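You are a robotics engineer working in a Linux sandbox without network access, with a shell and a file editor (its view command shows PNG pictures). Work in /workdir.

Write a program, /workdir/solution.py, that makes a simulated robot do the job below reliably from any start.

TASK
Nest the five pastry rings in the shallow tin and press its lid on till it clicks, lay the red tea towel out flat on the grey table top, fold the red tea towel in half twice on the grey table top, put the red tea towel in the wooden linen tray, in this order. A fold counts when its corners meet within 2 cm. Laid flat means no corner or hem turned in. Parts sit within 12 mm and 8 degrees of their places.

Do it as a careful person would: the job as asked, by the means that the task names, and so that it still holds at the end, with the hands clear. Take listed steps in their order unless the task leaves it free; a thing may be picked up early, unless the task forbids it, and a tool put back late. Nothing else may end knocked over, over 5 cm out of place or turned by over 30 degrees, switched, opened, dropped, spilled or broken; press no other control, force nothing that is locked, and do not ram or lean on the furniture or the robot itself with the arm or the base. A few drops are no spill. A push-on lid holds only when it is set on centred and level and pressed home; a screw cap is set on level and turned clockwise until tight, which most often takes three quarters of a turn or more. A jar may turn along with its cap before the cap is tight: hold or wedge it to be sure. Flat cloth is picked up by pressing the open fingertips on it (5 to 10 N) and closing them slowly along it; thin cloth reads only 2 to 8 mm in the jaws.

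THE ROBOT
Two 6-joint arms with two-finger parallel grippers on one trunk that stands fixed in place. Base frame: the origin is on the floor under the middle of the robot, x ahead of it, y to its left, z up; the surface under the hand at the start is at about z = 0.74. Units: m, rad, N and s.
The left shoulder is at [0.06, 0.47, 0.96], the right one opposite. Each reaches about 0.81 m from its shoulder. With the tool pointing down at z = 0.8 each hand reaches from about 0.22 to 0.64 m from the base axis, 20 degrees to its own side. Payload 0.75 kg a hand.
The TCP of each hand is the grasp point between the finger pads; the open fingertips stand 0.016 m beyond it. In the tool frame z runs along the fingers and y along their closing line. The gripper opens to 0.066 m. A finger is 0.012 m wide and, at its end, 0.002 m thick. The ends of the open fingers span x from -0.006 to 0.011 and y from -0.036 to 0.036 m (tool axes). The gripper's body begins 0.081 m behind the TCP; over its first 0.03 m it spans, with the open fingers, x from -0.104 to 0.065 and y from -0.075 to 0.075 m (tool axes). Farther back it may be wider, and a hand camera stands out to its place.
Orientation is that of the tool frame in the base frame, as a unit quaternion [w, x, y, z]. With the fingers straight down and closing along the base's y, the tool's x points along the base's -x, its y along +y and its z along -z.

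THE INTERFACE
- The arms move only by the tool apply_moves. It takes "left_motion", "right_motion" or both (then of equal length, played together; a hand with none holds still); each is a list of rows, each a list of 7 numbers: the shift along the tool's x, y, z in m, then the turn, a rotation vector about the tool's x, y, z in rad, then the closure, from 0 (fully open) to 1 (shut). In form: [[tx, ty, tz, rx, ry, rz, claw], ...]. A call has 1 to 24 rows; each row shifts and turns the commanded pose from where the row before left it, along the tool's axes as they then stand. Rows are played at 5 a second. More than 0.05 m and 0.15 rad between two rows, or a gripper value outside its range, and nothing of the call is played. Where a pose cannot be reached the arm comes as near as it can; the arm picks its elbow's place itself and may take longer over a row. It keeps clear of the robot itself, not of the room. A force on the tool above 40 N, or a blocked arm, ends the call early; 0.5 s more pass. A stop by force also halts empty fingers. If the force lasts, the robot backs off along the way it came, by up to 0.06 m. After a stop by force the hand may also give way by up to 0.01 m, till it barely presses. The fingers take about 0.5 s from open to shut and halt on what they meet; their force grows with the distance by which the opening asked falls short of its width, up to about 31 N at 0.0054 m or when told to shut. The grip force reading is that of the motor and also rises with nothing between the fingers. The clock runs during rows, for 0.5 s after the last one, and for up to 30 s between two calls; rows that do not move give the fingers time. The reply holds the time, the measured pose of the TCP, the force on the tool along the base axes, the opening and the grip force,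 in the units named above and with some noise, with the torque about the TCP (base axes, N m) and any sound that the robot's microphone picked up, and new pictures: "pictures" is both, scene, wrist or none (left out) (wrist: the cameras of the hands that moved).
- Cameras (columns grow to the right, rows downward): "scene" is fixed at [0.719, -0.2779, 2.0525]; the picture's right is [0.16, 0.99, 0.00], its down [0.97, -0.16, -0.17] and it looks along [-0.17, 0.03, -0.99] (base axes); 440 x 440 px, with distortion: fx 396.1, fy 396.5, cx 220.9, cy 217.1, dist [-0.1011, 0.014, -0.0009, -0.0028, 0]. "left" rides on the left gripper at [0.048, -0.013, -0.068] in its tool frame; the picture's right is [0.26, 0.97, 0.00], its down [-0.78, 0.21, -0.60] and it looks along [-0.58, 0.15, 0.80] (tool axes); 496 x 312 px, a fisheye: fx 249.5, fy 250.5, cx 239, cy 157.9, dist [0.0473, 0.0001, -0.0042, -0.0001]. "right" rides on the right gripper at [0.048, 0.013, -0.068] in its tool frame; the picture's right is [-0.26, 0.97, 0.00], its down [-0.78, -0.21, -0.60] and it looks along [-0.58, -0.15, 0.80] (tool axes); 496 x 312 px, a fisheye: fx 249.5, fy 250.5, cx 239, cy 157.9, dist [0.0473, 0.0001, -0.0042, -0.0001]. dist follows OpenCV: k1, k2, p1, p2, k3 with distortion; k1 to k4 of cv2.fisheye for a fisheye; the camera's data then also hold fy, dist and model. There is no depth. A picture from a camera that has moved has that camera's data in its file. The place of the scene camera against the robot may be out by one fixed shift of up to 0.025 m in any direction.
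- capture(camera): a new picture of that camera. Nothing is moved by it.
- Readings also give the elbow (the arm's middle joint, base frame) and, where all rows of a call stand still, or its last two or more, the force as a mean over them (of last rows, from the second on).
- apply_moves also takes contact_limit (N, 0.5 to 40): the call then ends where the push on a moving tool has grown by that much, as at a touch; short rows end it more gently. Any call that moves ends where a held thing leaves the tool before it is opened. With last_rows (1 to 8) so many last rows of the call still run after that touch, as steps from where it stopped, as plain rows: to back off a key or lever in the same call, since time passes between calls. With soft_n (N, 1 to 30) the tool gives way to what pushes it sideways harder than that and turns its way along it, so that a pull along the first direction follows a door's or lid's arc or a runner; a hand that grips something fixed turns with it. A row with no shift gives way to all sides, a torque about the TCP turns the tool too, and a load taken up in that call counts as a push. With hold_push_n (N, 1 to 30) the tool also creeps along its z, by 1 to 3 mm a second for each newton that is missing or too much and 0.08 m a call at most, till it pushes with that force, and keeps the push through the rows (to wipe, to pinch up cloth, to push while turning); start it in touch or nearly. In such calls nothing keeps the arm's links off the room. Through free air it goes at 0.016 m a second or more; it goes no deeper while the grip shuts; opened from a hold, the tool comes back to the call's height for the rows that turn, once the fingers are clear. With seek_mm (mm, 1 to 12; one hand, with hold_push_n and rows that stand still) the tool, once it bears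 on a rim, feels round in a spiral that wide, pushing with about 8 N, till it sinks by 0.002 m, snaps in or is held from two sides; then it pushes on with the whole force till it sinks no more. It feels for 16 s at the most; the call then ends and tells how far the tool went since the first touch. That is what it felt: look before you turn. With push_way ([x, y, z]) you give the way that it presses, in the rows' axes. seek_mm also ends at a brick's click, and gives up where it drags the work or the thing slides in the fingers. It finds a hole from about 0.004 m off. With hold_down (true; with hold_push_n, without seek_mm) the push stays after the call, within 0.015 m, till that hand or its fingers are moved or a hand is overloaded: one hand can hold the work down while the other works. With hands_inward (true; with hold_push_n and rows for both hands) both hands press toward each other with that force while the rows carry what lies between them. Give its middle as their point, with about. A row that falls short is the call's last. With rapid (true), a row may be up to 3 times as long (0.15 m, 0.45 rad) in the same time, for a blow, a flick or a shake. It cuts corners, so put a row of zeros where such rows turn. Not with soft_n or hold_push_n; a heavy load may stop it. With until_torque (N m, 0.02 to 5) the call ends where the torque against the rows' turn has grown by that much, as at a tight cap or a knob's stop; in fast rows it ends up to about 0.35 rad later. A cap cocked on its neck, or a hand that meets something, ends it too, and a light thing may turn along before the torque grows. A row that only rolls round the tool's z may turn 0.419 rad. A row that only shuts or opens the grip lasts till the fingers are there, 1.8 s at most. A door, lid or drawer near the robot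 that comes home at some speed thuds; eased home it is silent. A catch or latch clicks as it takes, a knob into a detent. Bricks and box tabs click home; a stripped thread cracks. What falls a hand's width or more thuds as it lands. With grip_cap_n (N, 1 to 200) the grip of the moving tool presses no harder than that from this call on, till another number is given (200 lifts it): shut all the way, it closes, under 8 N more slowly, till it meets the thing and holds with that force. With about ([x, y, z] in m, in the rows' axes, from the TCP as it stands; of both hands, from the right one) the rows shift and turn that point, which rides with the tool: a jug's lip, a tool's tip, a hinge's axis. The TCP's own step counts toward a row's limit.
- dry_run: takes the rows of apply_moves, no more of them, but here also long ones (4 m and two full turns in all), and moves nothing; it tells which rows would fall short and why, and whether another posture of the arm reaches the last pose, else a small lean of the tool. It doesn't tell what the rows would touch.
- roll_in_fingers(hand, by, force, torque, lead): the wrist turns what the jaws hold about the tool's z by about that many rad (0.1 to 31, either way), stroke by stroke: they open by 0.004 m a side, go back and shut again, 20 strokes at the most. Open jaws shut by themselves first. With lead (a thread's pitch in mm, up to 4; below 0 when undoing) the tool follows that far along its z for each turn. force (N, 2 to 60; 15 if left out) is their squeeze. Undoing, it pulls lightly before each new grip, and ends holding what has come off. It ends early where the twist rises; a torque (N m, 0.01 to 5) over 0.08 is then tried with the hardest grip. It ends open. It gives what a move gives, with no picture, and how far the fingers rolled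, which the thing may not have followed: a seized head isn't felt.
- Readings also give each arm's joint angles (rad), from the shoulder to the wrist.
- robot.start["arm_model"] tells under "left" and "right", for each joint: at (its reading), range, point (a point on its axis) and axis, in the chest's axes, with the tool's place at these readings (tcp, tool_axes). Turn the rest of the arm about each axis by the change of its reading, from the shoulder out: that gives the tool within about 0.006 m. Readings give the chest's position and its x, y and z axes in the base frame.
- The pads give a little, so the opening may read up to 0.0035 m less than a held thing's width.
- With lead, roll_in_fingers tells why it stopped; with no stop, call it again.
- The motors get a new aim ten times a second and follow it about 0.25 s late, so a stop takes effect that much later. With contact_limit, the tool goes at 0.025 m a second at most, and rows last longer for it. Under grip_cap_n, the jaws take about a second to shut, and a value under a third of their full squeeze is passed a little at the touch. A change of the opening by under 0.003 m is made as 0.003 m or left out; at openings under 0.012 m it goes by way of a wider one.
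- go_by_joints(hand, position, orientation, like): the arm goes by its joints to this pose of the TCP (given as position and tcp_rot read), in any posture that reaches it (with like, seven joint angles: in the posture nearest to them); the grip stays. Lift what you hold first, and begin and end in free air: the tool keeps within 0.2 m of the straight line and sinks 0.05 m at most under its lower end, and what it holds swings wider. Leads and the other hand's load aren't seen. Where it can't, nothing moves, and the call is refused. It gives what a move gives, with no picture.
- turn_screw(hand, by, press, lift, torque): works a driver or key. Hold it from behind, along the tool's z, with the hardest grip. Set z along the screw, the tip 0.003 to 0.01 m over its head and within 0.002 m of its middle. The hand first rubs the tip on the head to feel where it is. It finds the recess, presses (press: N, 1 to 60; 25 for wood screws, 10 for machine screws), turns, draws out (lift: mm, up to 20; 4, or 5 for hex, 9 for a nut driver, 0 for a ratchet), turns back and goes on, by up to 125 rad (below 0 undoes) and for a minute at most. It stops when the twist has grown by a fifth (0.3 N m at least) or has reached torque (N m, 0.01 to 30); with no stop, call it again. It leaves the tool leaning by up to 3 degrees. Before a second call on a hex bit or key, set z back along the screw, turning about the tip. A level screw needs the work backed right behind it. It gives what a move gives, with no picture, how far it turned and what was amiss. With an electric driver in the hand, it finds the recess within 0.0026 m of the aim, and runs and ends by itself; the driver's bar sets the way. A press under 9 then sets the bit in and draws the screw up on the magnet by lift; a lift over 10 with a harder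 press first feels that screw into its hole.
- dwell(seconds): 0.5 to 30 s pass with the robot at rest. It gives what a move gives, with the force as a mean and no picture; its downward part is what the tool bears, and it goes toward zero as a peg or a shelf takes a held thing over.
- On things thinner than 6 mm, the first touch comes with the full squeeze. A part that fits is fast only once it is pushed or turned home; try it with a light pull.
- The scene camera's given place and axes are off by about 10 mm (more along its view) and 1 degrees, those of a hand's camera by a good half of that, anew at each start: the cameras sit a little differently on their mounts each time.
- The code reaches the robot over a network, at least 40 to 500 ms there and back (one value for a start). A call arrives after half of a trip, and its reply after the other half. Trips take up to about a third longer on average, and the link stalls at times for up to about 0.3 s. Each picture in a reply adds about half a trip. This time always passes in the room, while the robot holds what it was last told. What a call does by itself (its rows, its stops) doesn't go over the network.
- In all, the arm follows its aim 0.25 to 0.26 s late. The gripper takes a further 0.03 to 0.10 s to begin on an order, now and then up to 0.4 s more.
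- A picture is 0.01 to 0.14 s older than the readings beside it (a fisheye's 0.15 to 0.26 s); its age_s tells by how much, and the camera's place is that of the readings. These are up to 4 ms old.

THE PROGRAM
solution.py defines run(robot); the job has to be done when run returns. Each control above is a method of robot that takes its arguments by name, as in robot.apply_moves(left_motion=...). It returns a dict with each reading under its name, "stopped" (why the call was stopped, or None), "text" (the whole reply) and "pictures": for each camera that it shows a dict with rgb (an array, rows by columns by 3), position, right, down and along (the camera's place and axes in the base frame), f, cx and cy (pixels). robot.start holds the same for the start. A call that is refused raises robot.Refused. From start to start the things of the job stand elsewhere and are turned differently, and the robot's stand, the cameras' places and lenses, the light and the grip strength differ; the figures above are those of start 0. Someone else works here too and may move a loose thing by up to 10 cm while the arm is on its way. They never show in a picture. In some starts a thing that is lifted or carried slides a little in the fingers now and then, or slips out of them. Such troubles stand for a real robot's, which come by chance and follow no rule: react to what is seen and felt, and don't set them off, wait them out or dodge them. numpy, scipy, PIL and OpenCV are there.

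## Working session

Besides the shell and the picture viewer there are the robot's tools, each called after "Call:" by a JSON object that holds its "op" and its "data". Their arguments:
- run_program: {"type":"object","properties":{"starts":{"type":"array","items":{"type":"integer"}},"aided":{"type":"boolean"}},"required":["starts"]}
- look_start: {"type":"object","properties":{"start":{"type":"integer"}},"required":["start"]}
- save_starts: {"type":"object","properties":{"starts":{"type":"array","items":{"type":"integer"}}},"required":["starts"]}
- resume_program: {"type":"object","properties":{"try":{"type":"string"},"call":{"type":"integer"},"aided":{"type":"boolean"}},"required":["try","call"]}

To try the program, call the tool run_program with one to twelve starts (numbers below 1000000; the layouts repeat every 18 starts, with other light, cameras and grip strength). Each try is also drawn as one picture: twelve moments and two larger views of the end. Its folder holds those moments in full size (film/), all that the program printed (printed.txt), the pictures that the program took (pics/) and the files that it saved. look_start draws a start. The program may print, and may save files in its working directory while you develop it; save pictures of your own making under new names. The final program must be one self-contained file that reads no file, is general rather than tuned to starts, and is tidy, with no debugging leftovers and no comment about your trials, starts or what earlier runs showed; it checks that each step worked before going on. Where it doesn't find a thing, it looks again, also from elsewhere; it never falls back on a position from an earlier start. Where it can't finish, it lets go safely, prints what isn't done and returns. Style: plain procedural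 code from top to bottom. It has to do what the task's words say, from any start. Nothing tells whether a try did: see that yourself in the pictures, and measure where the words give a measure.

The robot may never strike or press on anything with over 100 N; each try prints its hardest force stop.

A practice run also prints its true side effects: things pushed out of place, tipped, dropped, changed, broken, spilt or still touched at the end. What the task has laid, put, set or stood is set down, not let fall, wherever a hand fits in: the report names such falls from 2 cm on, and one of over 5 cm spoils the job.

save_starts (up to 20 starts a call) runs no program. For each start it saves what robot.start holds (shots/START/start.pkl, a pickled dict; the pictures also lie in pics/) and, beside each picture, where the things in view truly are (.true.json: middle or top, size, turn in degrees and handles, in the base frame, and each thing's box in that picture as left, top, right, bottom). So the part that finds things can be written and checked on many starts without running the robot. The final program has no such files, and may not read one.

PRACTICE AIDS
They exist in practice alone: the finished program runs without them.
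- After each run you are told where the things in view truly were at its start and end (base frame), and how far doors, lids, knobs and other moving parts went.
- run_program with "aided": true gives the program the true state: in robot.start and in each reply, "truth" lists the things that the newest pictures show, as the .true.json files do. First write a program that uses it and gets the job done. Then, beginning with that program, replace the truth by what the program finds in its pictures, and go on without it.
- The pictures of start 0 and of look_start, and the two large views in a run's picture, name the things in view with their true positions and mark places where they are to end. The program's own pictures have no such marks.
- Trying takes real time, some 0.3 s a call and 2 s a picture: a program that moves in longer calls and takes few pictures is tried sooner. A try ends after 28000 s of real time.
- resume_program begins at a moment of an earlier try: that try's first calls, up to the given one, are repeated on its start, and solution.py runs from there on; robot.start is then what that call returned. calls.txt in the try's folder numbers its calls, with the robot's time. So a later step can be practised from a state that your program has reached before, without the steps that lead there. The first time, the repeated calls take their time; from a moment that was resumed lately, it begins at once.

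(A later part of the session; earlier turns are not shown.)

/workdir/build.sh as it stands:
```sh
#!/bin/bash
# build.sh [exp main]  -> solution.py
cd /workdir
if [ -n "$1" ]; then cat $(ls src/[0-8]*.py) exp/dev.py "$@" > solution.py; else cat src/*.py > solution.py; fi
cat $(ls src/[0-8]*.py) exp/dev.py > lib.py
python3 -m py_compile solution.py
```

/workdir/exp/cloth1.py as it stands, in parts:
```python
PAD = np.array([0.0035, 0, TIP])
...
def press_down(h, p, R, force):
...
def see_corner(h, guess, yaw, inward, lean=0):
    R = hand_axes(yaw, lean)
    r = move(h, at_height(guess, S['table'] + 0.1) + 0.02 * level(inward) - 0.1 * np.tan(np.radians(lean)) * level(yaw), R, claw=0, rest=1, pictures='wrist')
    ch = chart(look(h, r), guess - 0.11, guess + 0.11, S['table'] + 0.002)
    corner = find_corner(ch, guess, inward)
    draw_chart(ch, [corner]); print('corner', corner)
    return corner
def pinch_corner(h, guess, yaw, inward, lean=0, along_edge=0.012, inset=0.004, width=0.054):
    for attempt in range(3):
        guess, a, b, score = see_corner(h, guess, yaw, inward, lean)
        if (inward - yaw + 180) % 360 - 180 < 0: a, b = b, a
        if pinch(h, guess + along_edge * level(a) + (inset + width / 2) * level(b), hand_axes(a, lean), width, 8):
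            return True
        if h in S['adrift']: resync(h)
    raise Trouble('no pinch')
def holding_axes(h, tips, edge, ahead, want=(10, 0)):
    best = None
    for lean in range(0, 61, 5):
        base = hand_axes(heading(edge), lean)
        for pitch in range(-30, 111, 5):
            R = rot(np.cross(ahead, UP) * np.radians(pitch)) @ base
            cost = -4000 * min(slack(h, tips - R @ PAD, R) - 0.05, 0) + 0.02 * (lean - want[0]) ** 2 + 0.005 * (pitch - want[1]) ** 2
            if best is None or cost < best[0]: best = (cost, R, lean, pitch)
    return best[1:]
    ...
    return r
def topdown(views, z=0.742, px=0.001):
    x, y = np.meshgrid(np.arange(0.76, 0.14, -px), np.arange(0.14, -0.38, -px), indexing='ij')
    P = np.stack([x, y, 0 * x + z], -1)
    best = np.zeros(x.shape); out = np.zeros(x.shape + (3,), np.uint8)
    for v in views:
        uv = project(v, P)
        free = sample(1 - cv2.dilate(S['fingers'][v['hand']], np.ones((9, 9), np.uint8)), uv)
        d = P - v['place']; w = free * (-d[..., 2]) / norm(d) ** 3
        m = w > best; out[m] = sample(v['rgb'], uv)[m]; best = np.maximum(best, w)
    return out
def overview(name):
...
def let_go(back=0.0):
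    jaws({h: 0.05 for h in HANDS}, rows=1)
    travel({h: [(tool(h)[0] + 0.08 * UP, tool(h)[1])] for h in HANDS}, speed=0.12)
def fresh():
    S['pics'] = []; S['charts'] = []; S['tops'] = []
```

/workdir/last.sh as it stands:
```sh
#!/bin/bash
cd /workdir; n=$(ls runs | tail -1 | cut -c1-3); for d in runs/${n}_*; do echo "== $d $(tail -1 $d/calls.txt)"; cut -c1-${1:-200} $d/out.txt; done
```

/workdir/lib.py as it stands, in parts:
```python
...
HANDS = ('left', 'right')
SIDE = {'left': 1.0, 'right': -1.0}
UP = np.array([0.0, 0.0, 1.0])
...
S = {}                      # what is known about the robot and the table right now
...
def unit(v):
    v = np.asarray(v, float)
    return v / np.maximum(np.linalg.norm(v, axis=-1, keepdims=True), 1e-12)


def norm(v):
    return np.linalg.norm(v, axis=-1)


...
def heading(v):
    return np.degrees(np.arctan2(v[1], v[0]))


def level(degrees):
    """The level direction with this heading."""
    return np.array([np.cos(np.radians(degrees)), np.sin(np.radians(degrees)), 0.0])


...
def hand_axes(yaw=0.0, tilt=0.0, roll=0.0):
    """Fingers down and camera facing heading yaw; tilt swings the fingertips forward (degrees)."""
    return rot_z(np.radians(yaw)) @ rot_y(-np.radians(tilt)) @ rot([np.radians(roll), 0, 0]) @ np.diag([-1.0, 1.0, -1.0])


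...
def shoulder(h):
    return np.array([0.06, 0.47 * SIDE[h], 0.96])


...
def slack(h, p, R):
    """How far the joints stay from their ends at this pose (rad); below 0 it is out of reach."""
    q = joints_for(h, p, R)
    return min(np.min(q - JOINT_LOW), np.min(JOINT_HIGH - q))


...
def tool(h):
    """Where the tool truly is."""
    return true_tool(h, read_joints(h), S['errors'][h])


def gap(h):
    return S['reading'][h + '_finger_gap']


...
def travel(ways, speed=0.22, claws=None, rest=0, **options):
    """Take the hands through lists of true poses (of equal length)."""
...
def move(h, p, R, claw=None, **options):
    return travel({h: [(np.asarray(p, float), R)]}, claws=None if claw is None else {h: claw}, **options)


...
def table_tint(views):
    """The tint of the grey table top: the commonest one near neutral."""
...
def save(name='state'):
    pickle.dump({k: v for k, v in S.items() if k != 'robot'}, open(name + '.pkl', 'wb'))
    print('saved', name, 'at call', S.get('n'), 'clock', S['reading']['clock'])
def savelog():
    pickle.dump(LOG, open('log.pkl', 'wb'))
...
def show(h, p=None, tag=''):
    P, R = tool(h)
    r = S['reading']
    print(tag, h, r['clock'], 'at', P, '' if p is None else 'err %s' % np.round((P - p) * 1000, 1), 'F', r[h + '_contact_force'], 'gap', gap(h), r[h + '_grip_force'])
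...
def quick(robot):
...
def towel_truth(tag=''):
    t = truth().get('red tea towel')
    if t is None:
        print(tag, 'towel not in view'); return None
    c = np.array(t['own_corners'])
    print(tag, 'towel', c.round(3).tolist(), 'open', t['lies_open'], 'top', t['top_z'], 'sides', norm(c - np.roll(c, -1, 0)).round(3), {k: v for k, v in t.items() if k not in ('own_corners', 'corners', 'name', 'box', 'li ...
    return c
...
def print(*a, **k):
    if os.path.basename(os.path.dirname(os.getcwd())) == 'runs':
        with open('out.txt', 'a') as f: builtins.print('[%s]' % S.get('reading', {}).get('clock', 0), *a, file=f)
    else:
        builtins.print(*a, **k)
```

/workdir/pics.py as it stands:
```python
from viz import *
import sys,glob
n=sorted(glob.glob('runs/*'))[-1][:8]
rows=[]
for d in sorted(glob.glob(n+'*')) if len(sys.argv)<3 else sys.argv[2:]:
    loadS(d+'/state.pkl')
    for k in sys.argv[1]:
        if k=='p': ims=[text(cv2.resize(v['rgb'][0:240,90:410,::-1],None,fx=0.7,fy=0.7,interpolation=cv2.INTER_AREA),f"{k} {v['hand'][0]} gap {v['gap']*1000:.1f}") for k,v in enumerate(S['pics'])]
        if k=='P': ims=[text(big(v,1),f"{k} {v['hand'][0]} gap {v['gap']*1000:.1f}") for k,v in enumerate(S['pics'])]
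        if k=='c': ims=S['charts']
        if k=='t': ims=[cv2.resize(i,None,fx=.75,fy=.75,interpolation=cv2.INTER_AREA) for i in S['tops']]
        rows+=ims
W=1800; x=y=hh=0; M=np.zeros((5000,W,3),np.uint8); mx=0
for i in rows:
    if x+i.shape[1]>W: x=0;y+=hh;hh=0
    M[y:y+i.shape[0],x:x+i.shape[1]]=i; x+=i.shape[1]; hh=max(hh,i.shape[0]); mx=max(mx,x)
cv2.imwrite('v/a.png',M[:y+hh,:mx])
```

View /workdir/v/a.png

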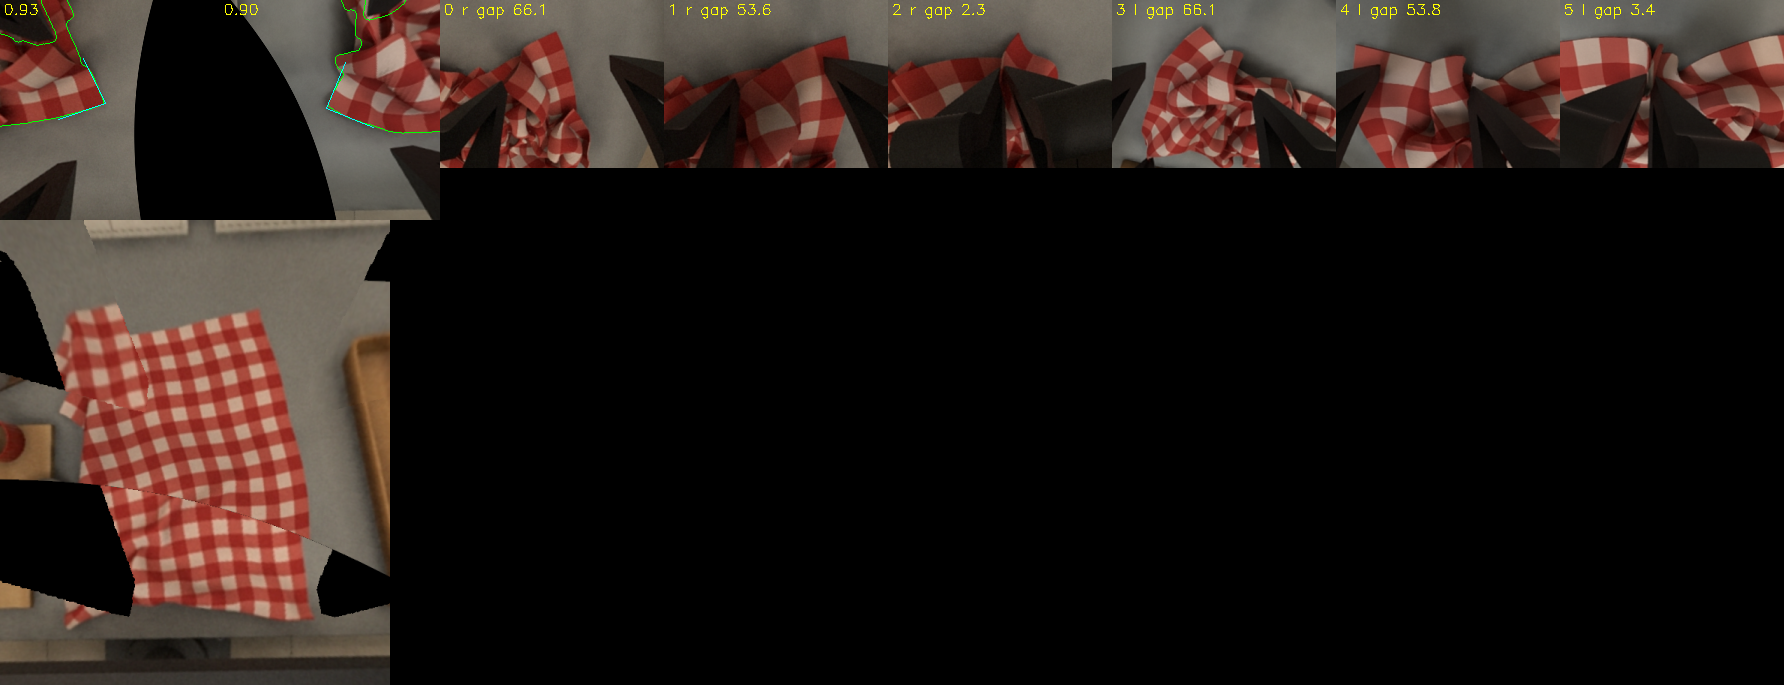

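```bash
cd /workdir && python3 - <<'E'
s=open('/workdir/exp/cloth1.py').read()
a=s.index('def holding_axes'); b=s.index('def topdown')
s=s[:a]+'''def reaching_axes(h, tips, yaw):
    best = (-9, None)
    outward = level(heading(tips - shoulder(h)))
    for tilt in np.radians(np.arange(0, 112, 2)):
        z = np.sin(tilt) * outward - np.cos(tilt) * UP
        y = unit(np.cross(level(yaw), z))
        R = np.array([np.cross(y, z), y, z]).T
        room = slack(h, tips - R @ PAD, R)
        if room > best[0]: best = (room, R)
        if room > 0.1: break
    return best[1]
def carry(way, speed=0.2, **kw):
    # way: list of (middle, half spacing, heading of 'ahead')
    tips = {h: tool(h)[0] + tool(h)[1] @ PAD for h in HANDS}
    across = tips['left'] - tips['right']
    marks = np.array([[*(tips['left'] + tips['right']) / 2, norm(across) / 2, heading(across) - 90]] + [[*m, half, ahead] for m, half, ahead in way])
    dense = np.concatenate([np.linspace(a, b, int(max(norm(b[:3] - a[:3]) / 0.04, abs(b[4] - a[4]) / 15)) + 2)[1:] for a, b in zip(marks, marks[1:])])
    poses = {h: [] for h in HANDS}
    for *middle, half, ahead in dense:
        for h in HANDS:
            p = np.array(middle) + half * level(ahead + 90 * SIDE[h])
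            R = reaching_axes(h, p, ahead - 90 * SIDE[h])
            poses[h].append((p - R @ PAD, R))
    print('least slack', [round(min(slack(h, *p) for p in poses[h]), 2) for h in HANDS])
    r = travel(poses, speed=speed, **kw)
    print('carried', [(tool(h)[0] - poses[h][-1][0]).round(3) for h in HANDS], [gap(h) for h in HANDS])
    return r
def slide(h, start, end, yaw, force=5):
    R = reaching_axes(h, start, yaw)
    move(h, start - R @ PAD + 0.03 * UP, R, claw=1)
    aim = press_down(h, start - R @ PAD, R, force)
    show(h, start - R @ PAD, 'slide from')
    goal = aim + (end - start) * [1, 1, 0]
    move(h, goal, R, speed=0.08)
    show(h, goal, 'slide to')
    move(h, goal + 0.04 * UP, R)
'''+s[b:]
open('/workdir/exp/cloth1.py','w').write(s)
E
cat > exp/e13.py <<'E'
def vtest(h, p, yaw):
    zs = []
    for roll in (3, -3):
        R = hand_axes(yaw, 0, roll); tcp = np.array(p) - R @ PAD
        move(h, tcp + 0.015 * UP, R, claw=0)
        press_down(h, tcp, R, 3)
        P, Rm = tool(h)
        zs.append(((P + Rm @ PAD)[2] - abs(Rm[2, 1]) * 0.034, S['reading'][h + '_contact_force'][2]))
    move(h, tcp + 0.08 * UP, R)
    print('vtest', h, p, yaw, np.round(zs, 4).tolist(), 'roll error deg', np.degrees((zs[0][0] - zs[1][0]) / 0.068).round(2))
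def run(robot):
    quick(robot); fresh()
    S['grey'] = {h: table_tint([v for v in S['views'] if v['hand'] == h]) for h in HANDS}
    S['table'] = 0.742
    c = towel_truth('start')
    o = c[1] - [0.35, -0.241, 0.741]
    vtest('right', (o + [0.265, -0.24, 0.742]).round(3), 90); vtest('right', (o + [0.265, -0.24, 0.742]).round(3), 0)
    vtest('left', (o + [0.255, -0.02, 0.742]).round(3), -90); vtest('left', (o + [0.255, -0.02, 0.742]).round(3), 0)
    move('left', [0.3, 0.2, 0.9], hand_axes(-60))
    k, a, b, _ = see_corner('right', c[1], 90, 60)
    slide('right', k + 0.018 * level((a + b) / 2), o + [0.255, -0.26, 0], 90)
    c = towel_truth()
    k, a, b, _ = see_corner('left', c[0], -80, -45, 10)
    slide('left', k + 0.018 * level((a + b) / 2), o + [0.225, 0.02, 0], -90)
    c = towel_truth()
    pinch_corner('right', c[1], 90, 45)
    c = towel_truth()
    pinch_corner('left', c[0], -90, -45)
    towel_truth()
    y = o[1] - 0.12; z = S['table']
    carry([((0.32, y, z + 0.1), 0.13, 0), ((0.36, y, z + 0.3), 0.14, 0), ((0.45, y, z + 0.47), 0.145, 0)], rest=4, pictures='both')
    towel_truth()
    save('held')
    carry([((0.66, y, z + 0.47), 0.148, 0)], rest=8, speed=0.12, pictures='both')
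    towel_truth()
    carry([((0.65, y, z + 0.42), 0.148, 0), ((0.5, y, z + 0.28), 0.148, 0), ((0.35, y, z + 0.12), 0.148, 0), ((0.245, y, z + 0.02), 0.148, 0), ((0.24, y, z + 0.005), 0.148, 0)], speed=0.15, pictures='wrist')
    towel_truth()
    let_go()
    towel_truth()
    overview('top')
    save(); savelog()
E
./build.sh exp/cloth1.py exp/e13.py
```

```text
(no output)
```

Call:
{"op": "run_program", "data": {"starts": [7,12], "aided": true}}

```text
start 7: the program ran to its end; ended at 166 s after 84 calls; force stops 0; side effects: none; picture: runs/017_start7/film.png
truly, at the start (base frame, m): shallow tin middle [0.401, 0.094, 0.759], turned -3.0 degrees; purple pastry ring middle [0.465, 0.269, 0.767], turned 14.0 degrees; blue pastry ring middle [0.29, 0.167, 0.767], turned -96.0 degrees; green pastry ring middle [0.25, 0.262, 0.767], turned -18.0 degrees; yellow pastry ring middle [0.323, 0.269, 0.767], turned -131.0 degrees; red pastry ring middle [0.487, 0.156, 0.767], turned 73.0 degrees; deep tin lid middle [0.595, 0.187, 0.775], turned 37.0 degrees; red tea towel middle [0.437, -0.121, 0.757], its own corners [[0.315, -0.047, 0.77], [0.35, -0.241, 0.741], [0.578, -0.209, 0.755], [0.561, -0.054, 0.741]], 25% lying open; grey table top top [0.598, -0.123, 0.74], turned -90.0 degrees; linen tray top [0.422, -0.475, 0.746], turned -81.0 degrees; pastry board middle [0.378, 0.187, 0.746], turned -90.0 degrees; wooden coaster middle [0.614, 0.172, 0.744], turned -68.0 degrees; wooden linen tray middle [0.422, -0.475, 0.757], turned -81.0 degrees; blue washing tub middle [0.632, 0.391, 0.772], turned -90.0 degrees
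truly, at the end (base frame, m): shallow tin middle [0.401, 0.094, 0.759], turned -3.0 degrees; purple pastry ring middle [0.465, 0.269, 0.767], turned 14.0 degrees; blue pastry ring middle [0.29, 0.167, 0.767], turned -96.0 degrees; green pastry ring middle [0.25, 0.262, 0.767], turned -18.0 degrees; yellow pastry ring middle [0.323, 0.269, 0.767], turned -131.0 degrees; red pastry ring middle [0.487, 0.156, 0.767], turned 73.0 degrees; deep tin lid middle [0.595, 0.187, 0.775], turned 37.0 degrees; red tea towel middle [0.448, -0.13, 0.743], its own corners [[0.2, 0.035, 0.741], [0.219, -0.271, 0.741], [0.659, -0.304, 0.741], [0.627, 0.039, 0.741]], 89% lying open; grey table top top [0.598, -0.123, 0.74], turned -90.0 degrees; linen tray top [0.422, -0.475, 0.746], turned -81.0 degrees; pastry board middle [0.378, 0.187, 0.746], turned -90.0 degrees; wooden linen tray middle [0.422, -0.475, 0.757], turned -81.0 degrees; wooden coaster middle [0.614, 0.172, 0.744], turned -68.0 degrees

start 12: the program ran to its end; ended at 161 s after 105 calls; force stops 0; side effects: none; picture: runs/017_start12/film.png
truly, at the start (base frame, m): shallow tin middle [0.381, 0.109, 0.759], turned 143.0 degrees; purple pastry ring middle [0.295, 0.259, 0.767], turned -95.0 degrees; blue pastry ring middle [0.294, 0.105, 0.767], turned 61.0 degrees; green pastry ring middle [0.239, 0.279, 0.763], turned -2.0 degrees; yellow pastry ring middle [0.378, 0.242, 0.767], turned 103.0 degrees; red pastry ring middle [0.262, 0.198, 0.767], turned 162.0 degrees; deep tin lid middle [0.567, 0.167, 0.775], turned -17.0 degrees; red tea towel middle [0.437, -0.121, 0.757], its own corners [[0.315, -0.047, 0.77], [0.35, -0.241, 0.741], [0.578, -0.209, 0.755], [0.561, -0.054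, 0.741]], 25% lying open; grey table top top [0.598, -0.123, 0.74], turned -90.0 degrees; linen tray top [0.424, -0.471, 0.746], turned -84.0 degrees; pastry board middle [0.357, 0.174, 0.746], turned -94.0 degrees; wooden coaster middle [0.59, 0.167, 0.744], turned -114.0 degrees
truly, at the end (base frame, m): shallow tin middle [0.381, 0.109, 0.759], turned 143.0 degrees; purple pastry ring middle [0.295, 0.259, 0.767], turned -95.0 degrees; blue pastry ring middle [0.294, 0.105, 0.767], turned 61.0 degrees; green pastry ring middle [0.239, 0.279, 0.763], turned -2.0 degrees; yellow pastry ring middle [0.378, 0.242, 0.767], turned 103.0 degrees; red pastry ring middle [0.262, 0.198, 0.767], turned 162.0 degrees; deep tin lid middle [0.567, 0.167, 0.775], turned -17.0 degrees; red tea towel middle [0.453, -0.129, 0.743], its own corners [[0.2, 0.029, 0.741], [0.195, -0.281, 0.742], [0.637, -0.304, 0.741], [0.705, 0.035, 0.747]], 90% lying open; grey table top top [0.598, -0.123, 0.74], turned -90.0 degrees; linen tray top [0.424, -0.471, 0.746], turned -84.0 degrees; pastry board middle [0.357, 0.174, 0.746], turned -94.0 degrees; wooden coaster middle [0.59, 0.167, 0.744], turned -114.0 degrees; wooden linen tray middle [0.424, -0.471, 0.757], turned -84.0 degrees; blue washing tub middle [0.605, 0.388, 0.772], turned -92.0 degrees
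```

```bash
cd /workdir && ./last.sh 170; python3 pics.py cpt
```

```text
== runs/017_start12 105 161.0 s apply_moves
[0.0] start towel [[0.315, -0.047, 0.77], [0.35, -0.241, 0.741], [0.578, -0.209, 0.755], [0.561, -0.054, 0.741]] open 0.25 top 0.796 sides [0.199 0.231 0.157 0.248] {}
[17.2] vtest right [ 0.265 -0.24   0.742] 90 [[0.7391, 5.1], [0.7395, 12.0]] roll error deg -0.3
[33.2] vtest right [ 0.265 -0.24   0.742] 0 [[0.7394, 7.6], [0.7393, 12.0]] roll error deg 0.04
[40.5] a move fell short: out of reach
[41.3] a move fell short: out of reach
[42.1] a move fell short: out of reach
[42.8] a move fell short: out of reach
[43.6] a move fell short: out of reach
[44.4] a move fell short: out of reach
[51.2] vtest left [ 0.255 -0.02   0.742] -90 [[0.7392, 2.7], [0.738, 10.3]] roll error deg 1.05
[67.3] vtest left [ 0.255 -0.02   0.742] 0 [[0.7383, 11.0], [0.7387, 17.7]] roll error deg -0.28
[74.3] corner (array([ 0.3504, -0.2404,  0.744 ]), np.float64(23.327157890668598), np.float64(106.58444606147371), np.float64(0.9346424093276406))
[81.4] slide from right 81.4 at [ 0.3603 -0.2175  0.756 ] err [ 2.3  3.  -4. ] F [2.5, 3.3, 10.5] gap 0.0 20.5
[83.9] slide to right 83.9 at [ 0.2577 -0.2519  0.757 ] err [2.7 4.6 5.2] F [4.4, 3.3, -3.6] gap 0.0 20.3
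[85.3]  towel [[0.309, -0.023, 0.747], [0.246, -0.272, 0.741], [0.579, -0.21, 0.754], [0.561, -0.054, 0.741]] open 0.35 top 0.796 sides [0.257 0.339 0.158 0.254] {}
[88.0] corner (array([ 0.306, -0.021,  0.744]), np.float64(-118.74554062052401), np.float64(-29.303913262500664), np.float64(0.8629439377721895))
[93.9] slide from left 93.9 at [ 0.3109 -0.0465  0.7555] err [-0.1 -4.8 -4.5] F [-2.2, 5.0, 9.5] gap 0.0 20.6
[96.4] slide to left 96.4 at [0.2485 0.0118 0.7594] err [23.5 -4.7 10. ] F [13.5, -14.4, -1.6] gap 0.0 20.8
[97.8]  towel [[0.243, 0.023, 0.741], [0.246, -0.272, 0.741], [0.579, -0.209, 0.754], [0.561, -0.054, 0.741]] open 0.41 top 0.796 sides [0.295 0.339 0.157 0.327] {}
[99.5] corner (array([ 0.246 , -0.2707,  0.744 ]), np.float64(4.382620349794168), np.float64(90.13652533119884), np.float64(0.9633209485442223))
[106.4] press right 106.4 at [ 0.2787 -0.2494  0.7568] err [ 1.8  3.4 -3.2] F [-6.8, -4.5, 14.0] gap 0.0542 0.4
[109.5] shut 0.0027 8.2
[111.4] shut 0.0022 26.5
[113.0] lifted right 113.0 at [ 0.2762 -0.2527  0.7788] err [-0.7  0.2 18.8] F [4.4, 3.1, -5.6] gap 0.0022 26.0
[113.0]  towel [[0.243, 0.023, 0.741], [0.268, -0.271, 0.746], [0.582, -0.21, 0.753], [0.561, -0.054, 0.741]] open 0.42 top 0.796 sides [0.295 0.32  0.158 0.327] {}
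[114.9] corner (array([0.2401, 0.023 , 0.7408]), np.float64(-99.22810796923828), np.float64(-5.849040684869539), np.float64(0.9551283257237222))
[122.3] press left 122.3 at [0.2699 0.0005 0.7564] err [ 1.5 -4.  -0.4] F [-2.9, 5.8, 13.1] gap 0.0541 0.3
[125.3] shut 0.0032 5.1
[127.7] shut 0.0022 26.0
[129.5] lifted left 129.5 at [0.2692 0.0053 0.7755] err [ 0.8  0.7 18.7] F [4.5, -11.4, -4.3] gap 0.0022 25.9
[129.5]  towel [[0.265, 0.019, 0.746], [0.267, -0.272, 0.746], [0.583, -0.21, 0.753], [0.561, -0.054, 0.741]] open 0.43 top 0.796 sides [0.291 0.322 0.158 0.305] {}
[129.5] least slack [np.float64(0.17), np.float64(0.14)]
[134.7] carried [array([-0.003,  0.003,  0.003]), array([ 0.004, -0.001, -0.002])] [0.0022, 0.0022]
[134.7]  towel [[0.456, 0.025, 1.195], [0.451, -0.278, 1.187], [0.482, -0.278, 0.746], [0.47, 0.065, 0.764]] open 0.13 top 1.231 sides [0.303 0.442 0.344 0.433] {}
[134.7] saved held at call 85 clock 134.7
[134.7] least slack [np.float64(0.11), np.float64(0.1)]
[139.7] carried [array([ 0.002,  0.002, -0.014]), array([ 0.004, -0.002, -0.004])] [0.0022, 0.0022]
[139.7]  towel [[0.68, 0.024, 1.188], [0.672, -0.283, 1.189], [0.689, -0.31, 0.754], [0.684, 0.038, 0.752]] open 0.14 top 1.218 sides [0.307 0.436 0.348 0.436] {}
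[139.7] least slack [np.float64(0.12), np.float64(0.11)]
[146.9] carried [array([-0.   , -0.001,  0.   ]), array([-0.   , -0.   ,  0.001])] [0.0022, 0.0022]
[146.9]  towel [[0.228, 0.038, 0.741], [0.22, -0.282, 0.741], [0.637, -0.304, 0.741], [0.705, 0.035, 0.747]] open 0.88 top 0.764 sides [0.32  0.418 0.346 0.477] {}
[150.8]  towel [[0.2, 0.029, 0.741], [0.195, -0.281, 0.742], [0.637, -0.304, 0.741], [0.705, 0.035, 0.747]] open 0.9 top 0.767 sides [0.31  0.443 0.346 0.505] {}
[161.0] a move fell short: out of reach
[161.0] saved state at call 94 clock 161.0
== runs/017_start7 84 165.4 s apply_moves
[0.0] start towel [[0.315, -0.047, 0.77], [0.35, -0.241, 0.741], [0.578, -0.209, 0.755], [0.561, -0.054, 0.741]] open 0.25 top 0.796 sides [0.199 0.231 0.157 0.248] {}
[14.7] vtest right [ 0.265 -0.24   0.742] 90 [[0.7429, 5.4], [0.7423, 5.3]] roll error deg 0.5
[28.5] vtest right [ 0.265 -0.24   0.742] 0 [[0.7424, 7.9], [0.7428, 7.8]] roll error deg -0.33
[34.1] a move fell short: out of reach
[35.2] a move fell short: out of reach
[36.5] a move fell short: out of reach
[37.6] a move fell short: out of reach
[38.6] a move fell short: out of reach
[39.7] a move fell short: out of reach
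[40.8] a move fell short: out of reach
[42.0] a move fell short: out of reach
[47.4] vtest left [ 0.255 -0.02   0.742] -90 [[0.751, 2.8], [0.7425, 10.8]] roll error deg 7.17
[58.6] vtest left [ 0.255 -0.02   0.742] 0 [[0.7419, 9.5], [0.7423, 6.8]] roll error deg -0.29
[66.2] corner (array([ 0.3551, -0.2367,  0.744 ]), np.float64(24.634942175692338), np.float64(107.19833514819433), np.float64(0.93515238215698))
[72.7] slide from right 72.7 at [ 0.3639 -0.2159  0.7606] err [1.4 0.9 0.6] F [-0.3, 0.7, 9.6] gap 0.0 20.0
[75.6] slide to right 75.6 at [ 0.258  -0.2546  0.7603] err [3.  1.9 4. ] F [4.8, 3.7, -4.7] gap 0.0 19.6
[77.3]  towel [[0.309, -0.023, 0.747], [0.247, -0.272, 0.741], [0.58, -0.21, 0.754], [0.561, -0.054, 0.741]] open 0.35 top 0.796 sides [0.257 0.339 0.158 0.254] {}
[80.7] corner (array([ 0.3092, -0.0209,  0.744 ]), np.float64(-117.9195471445151), np.float64(-29.31432886263533), np.float64(0.8740893165453301))
[85.0] slide from left 85.0 at [ 0.3139 -0.0414  0.76  ] err [-0.4  0.3  0. ] F [0.2, -1.9, 7.3] gap 0.0 19.4
[87.9] slide to left 87.9 at [0.2225 0.016  0.7613] err [-2.5 -0.5 -0.7] F [4.1, -9.6, -5.6] gap 0.0 19.6
[89.7]  towel [[0.237, 0.021, 0.741], [0.247, -0.272, 0.741], [0.58, -0.21, 0.754], [0.561, -0.054, 0.741]] open 0.41 top 0.796 sides [0.293 0.339 0.158 0.333] {}
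[92.1] corner (array([ 0.252 , -0.2681,  0.744 ]), np.float64(3.3686513238389315), np.float64(89.9817461282743), np.float64(0.9655001333695676))
[100.5] press right 100.5 at [ 0.2849 -0.249   0.7599] err [ 2.   1.8 -0.1] F [-4.1, -4.9, 15.3] gap 0.0538 0.7
[104.6] shut 0.0027 9.4
[107.2] shut 0.0023 25.1
[109.1] lifted right 109.1 at [ 0.2826 -0.2511  0.7838] err [-0.3 -0.3 23.8] F [3.8, 5.1, -5.3] gap 0.0023 25.1
[109.1]  towel [[0.237, 0.021, 0.741], [0.271, -0.271, 0.747], [0.582, -0.21, 0.753], [0.561, -0.054, 0.741]] open 0.42 top 0.796 sides [0.294 0.317 0.158 0.333] {}
[111.5] corner (array([0.2378, 0.0226, 0.7439]), np.float64(-95.10222719356659), np.float64(-5.772192882061547), np.float64(0.9669974980245936))
[120.7] press left 120.7 at [0.2689 0.0008 0.7596] err [ 1.6 -3.2 -0.3] F [2.6, -5.4, 14.1] gap 0.0536 0.1
[124.5] shut 0.0025 20.3
[126.6] lifted left 126.6 at [0.2671 0.0009 0.7825] err [-0.2 -3.2 22.6] F [6.0, -11.6, -3.4] gap 0.0025 20.4
[126.6]  towel [[0.266, 0.013, 0.764], [0.269, -0.273, 0.748], [0.582, -0.21, 0.753], [0.561, -0.054, 0.741]] open 0.41 top 0.796 sides [0.286 0.319 0.158 0.303] {}
[126.6] least slack [np.float64(0.11), np.float64(0.11)]
[132.5] carried [array([0.   , 0.002, 0.001]), array([ 0.   ,  0.   , -0.002])] [0.0023, 0.0023]
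[132.5]  towel [[0.456, 0.032, 1.202], [0.446, -0.281, 1.184], [0.477, -0.289, 0.744], [0.477, 0.059, 0.756]] open 0.13 top 1.225 sides [0.314 0.441 0.348 0.447] {}
[132.5] saved held at call 63 clock 132.5
[132.5] least slack [np.float64(0.16), np.float64(0.15)]
[138.6] carried [array([ 0.004,  0.001, -0.012]), array([ 0.002,  0.001, -0.001])] [0.0025, 0.0023]
[138.6]  towel [[0.674, 0.029, 1.192], [0.668, -0.284, 1.184], [0.69, -0.317, 0.75], [0.674, 0.031, 0.747]] open 0.13 top 1.215 sides [0.313 0.436 0.348 0.445] {}
[138.6] least slack [np.float64(0.1), np.float64(0.12)]
[147.0] a move fell short: out of reach
[147.0] carried [array([0.   , 0.002, 0.005]), array([ 0.001, -0.   ,  0.004])] [0.0025, 0.0023]
[147.0]  towel [[0.238, 0.04, 0.747], [0.239, -0.269, 0.741], [0.659, -0.304, 0.741], [0.627, 0.039, 0.741]] open 0.87 top 0.767 sides [0.309 0.421 0.344 0.389] {}
[151.9]  towel [[0.2, 0.035, 0.741], [0.219, -0.271, 0.741], [0.659, -0.304, 0.741], [0.627, 0.039, 0.741]] open 0.89 top 0.765 sides [0.307 0.441 0.344 0.427] {}
[165.4] saved state at call 73 clock 165.4
```

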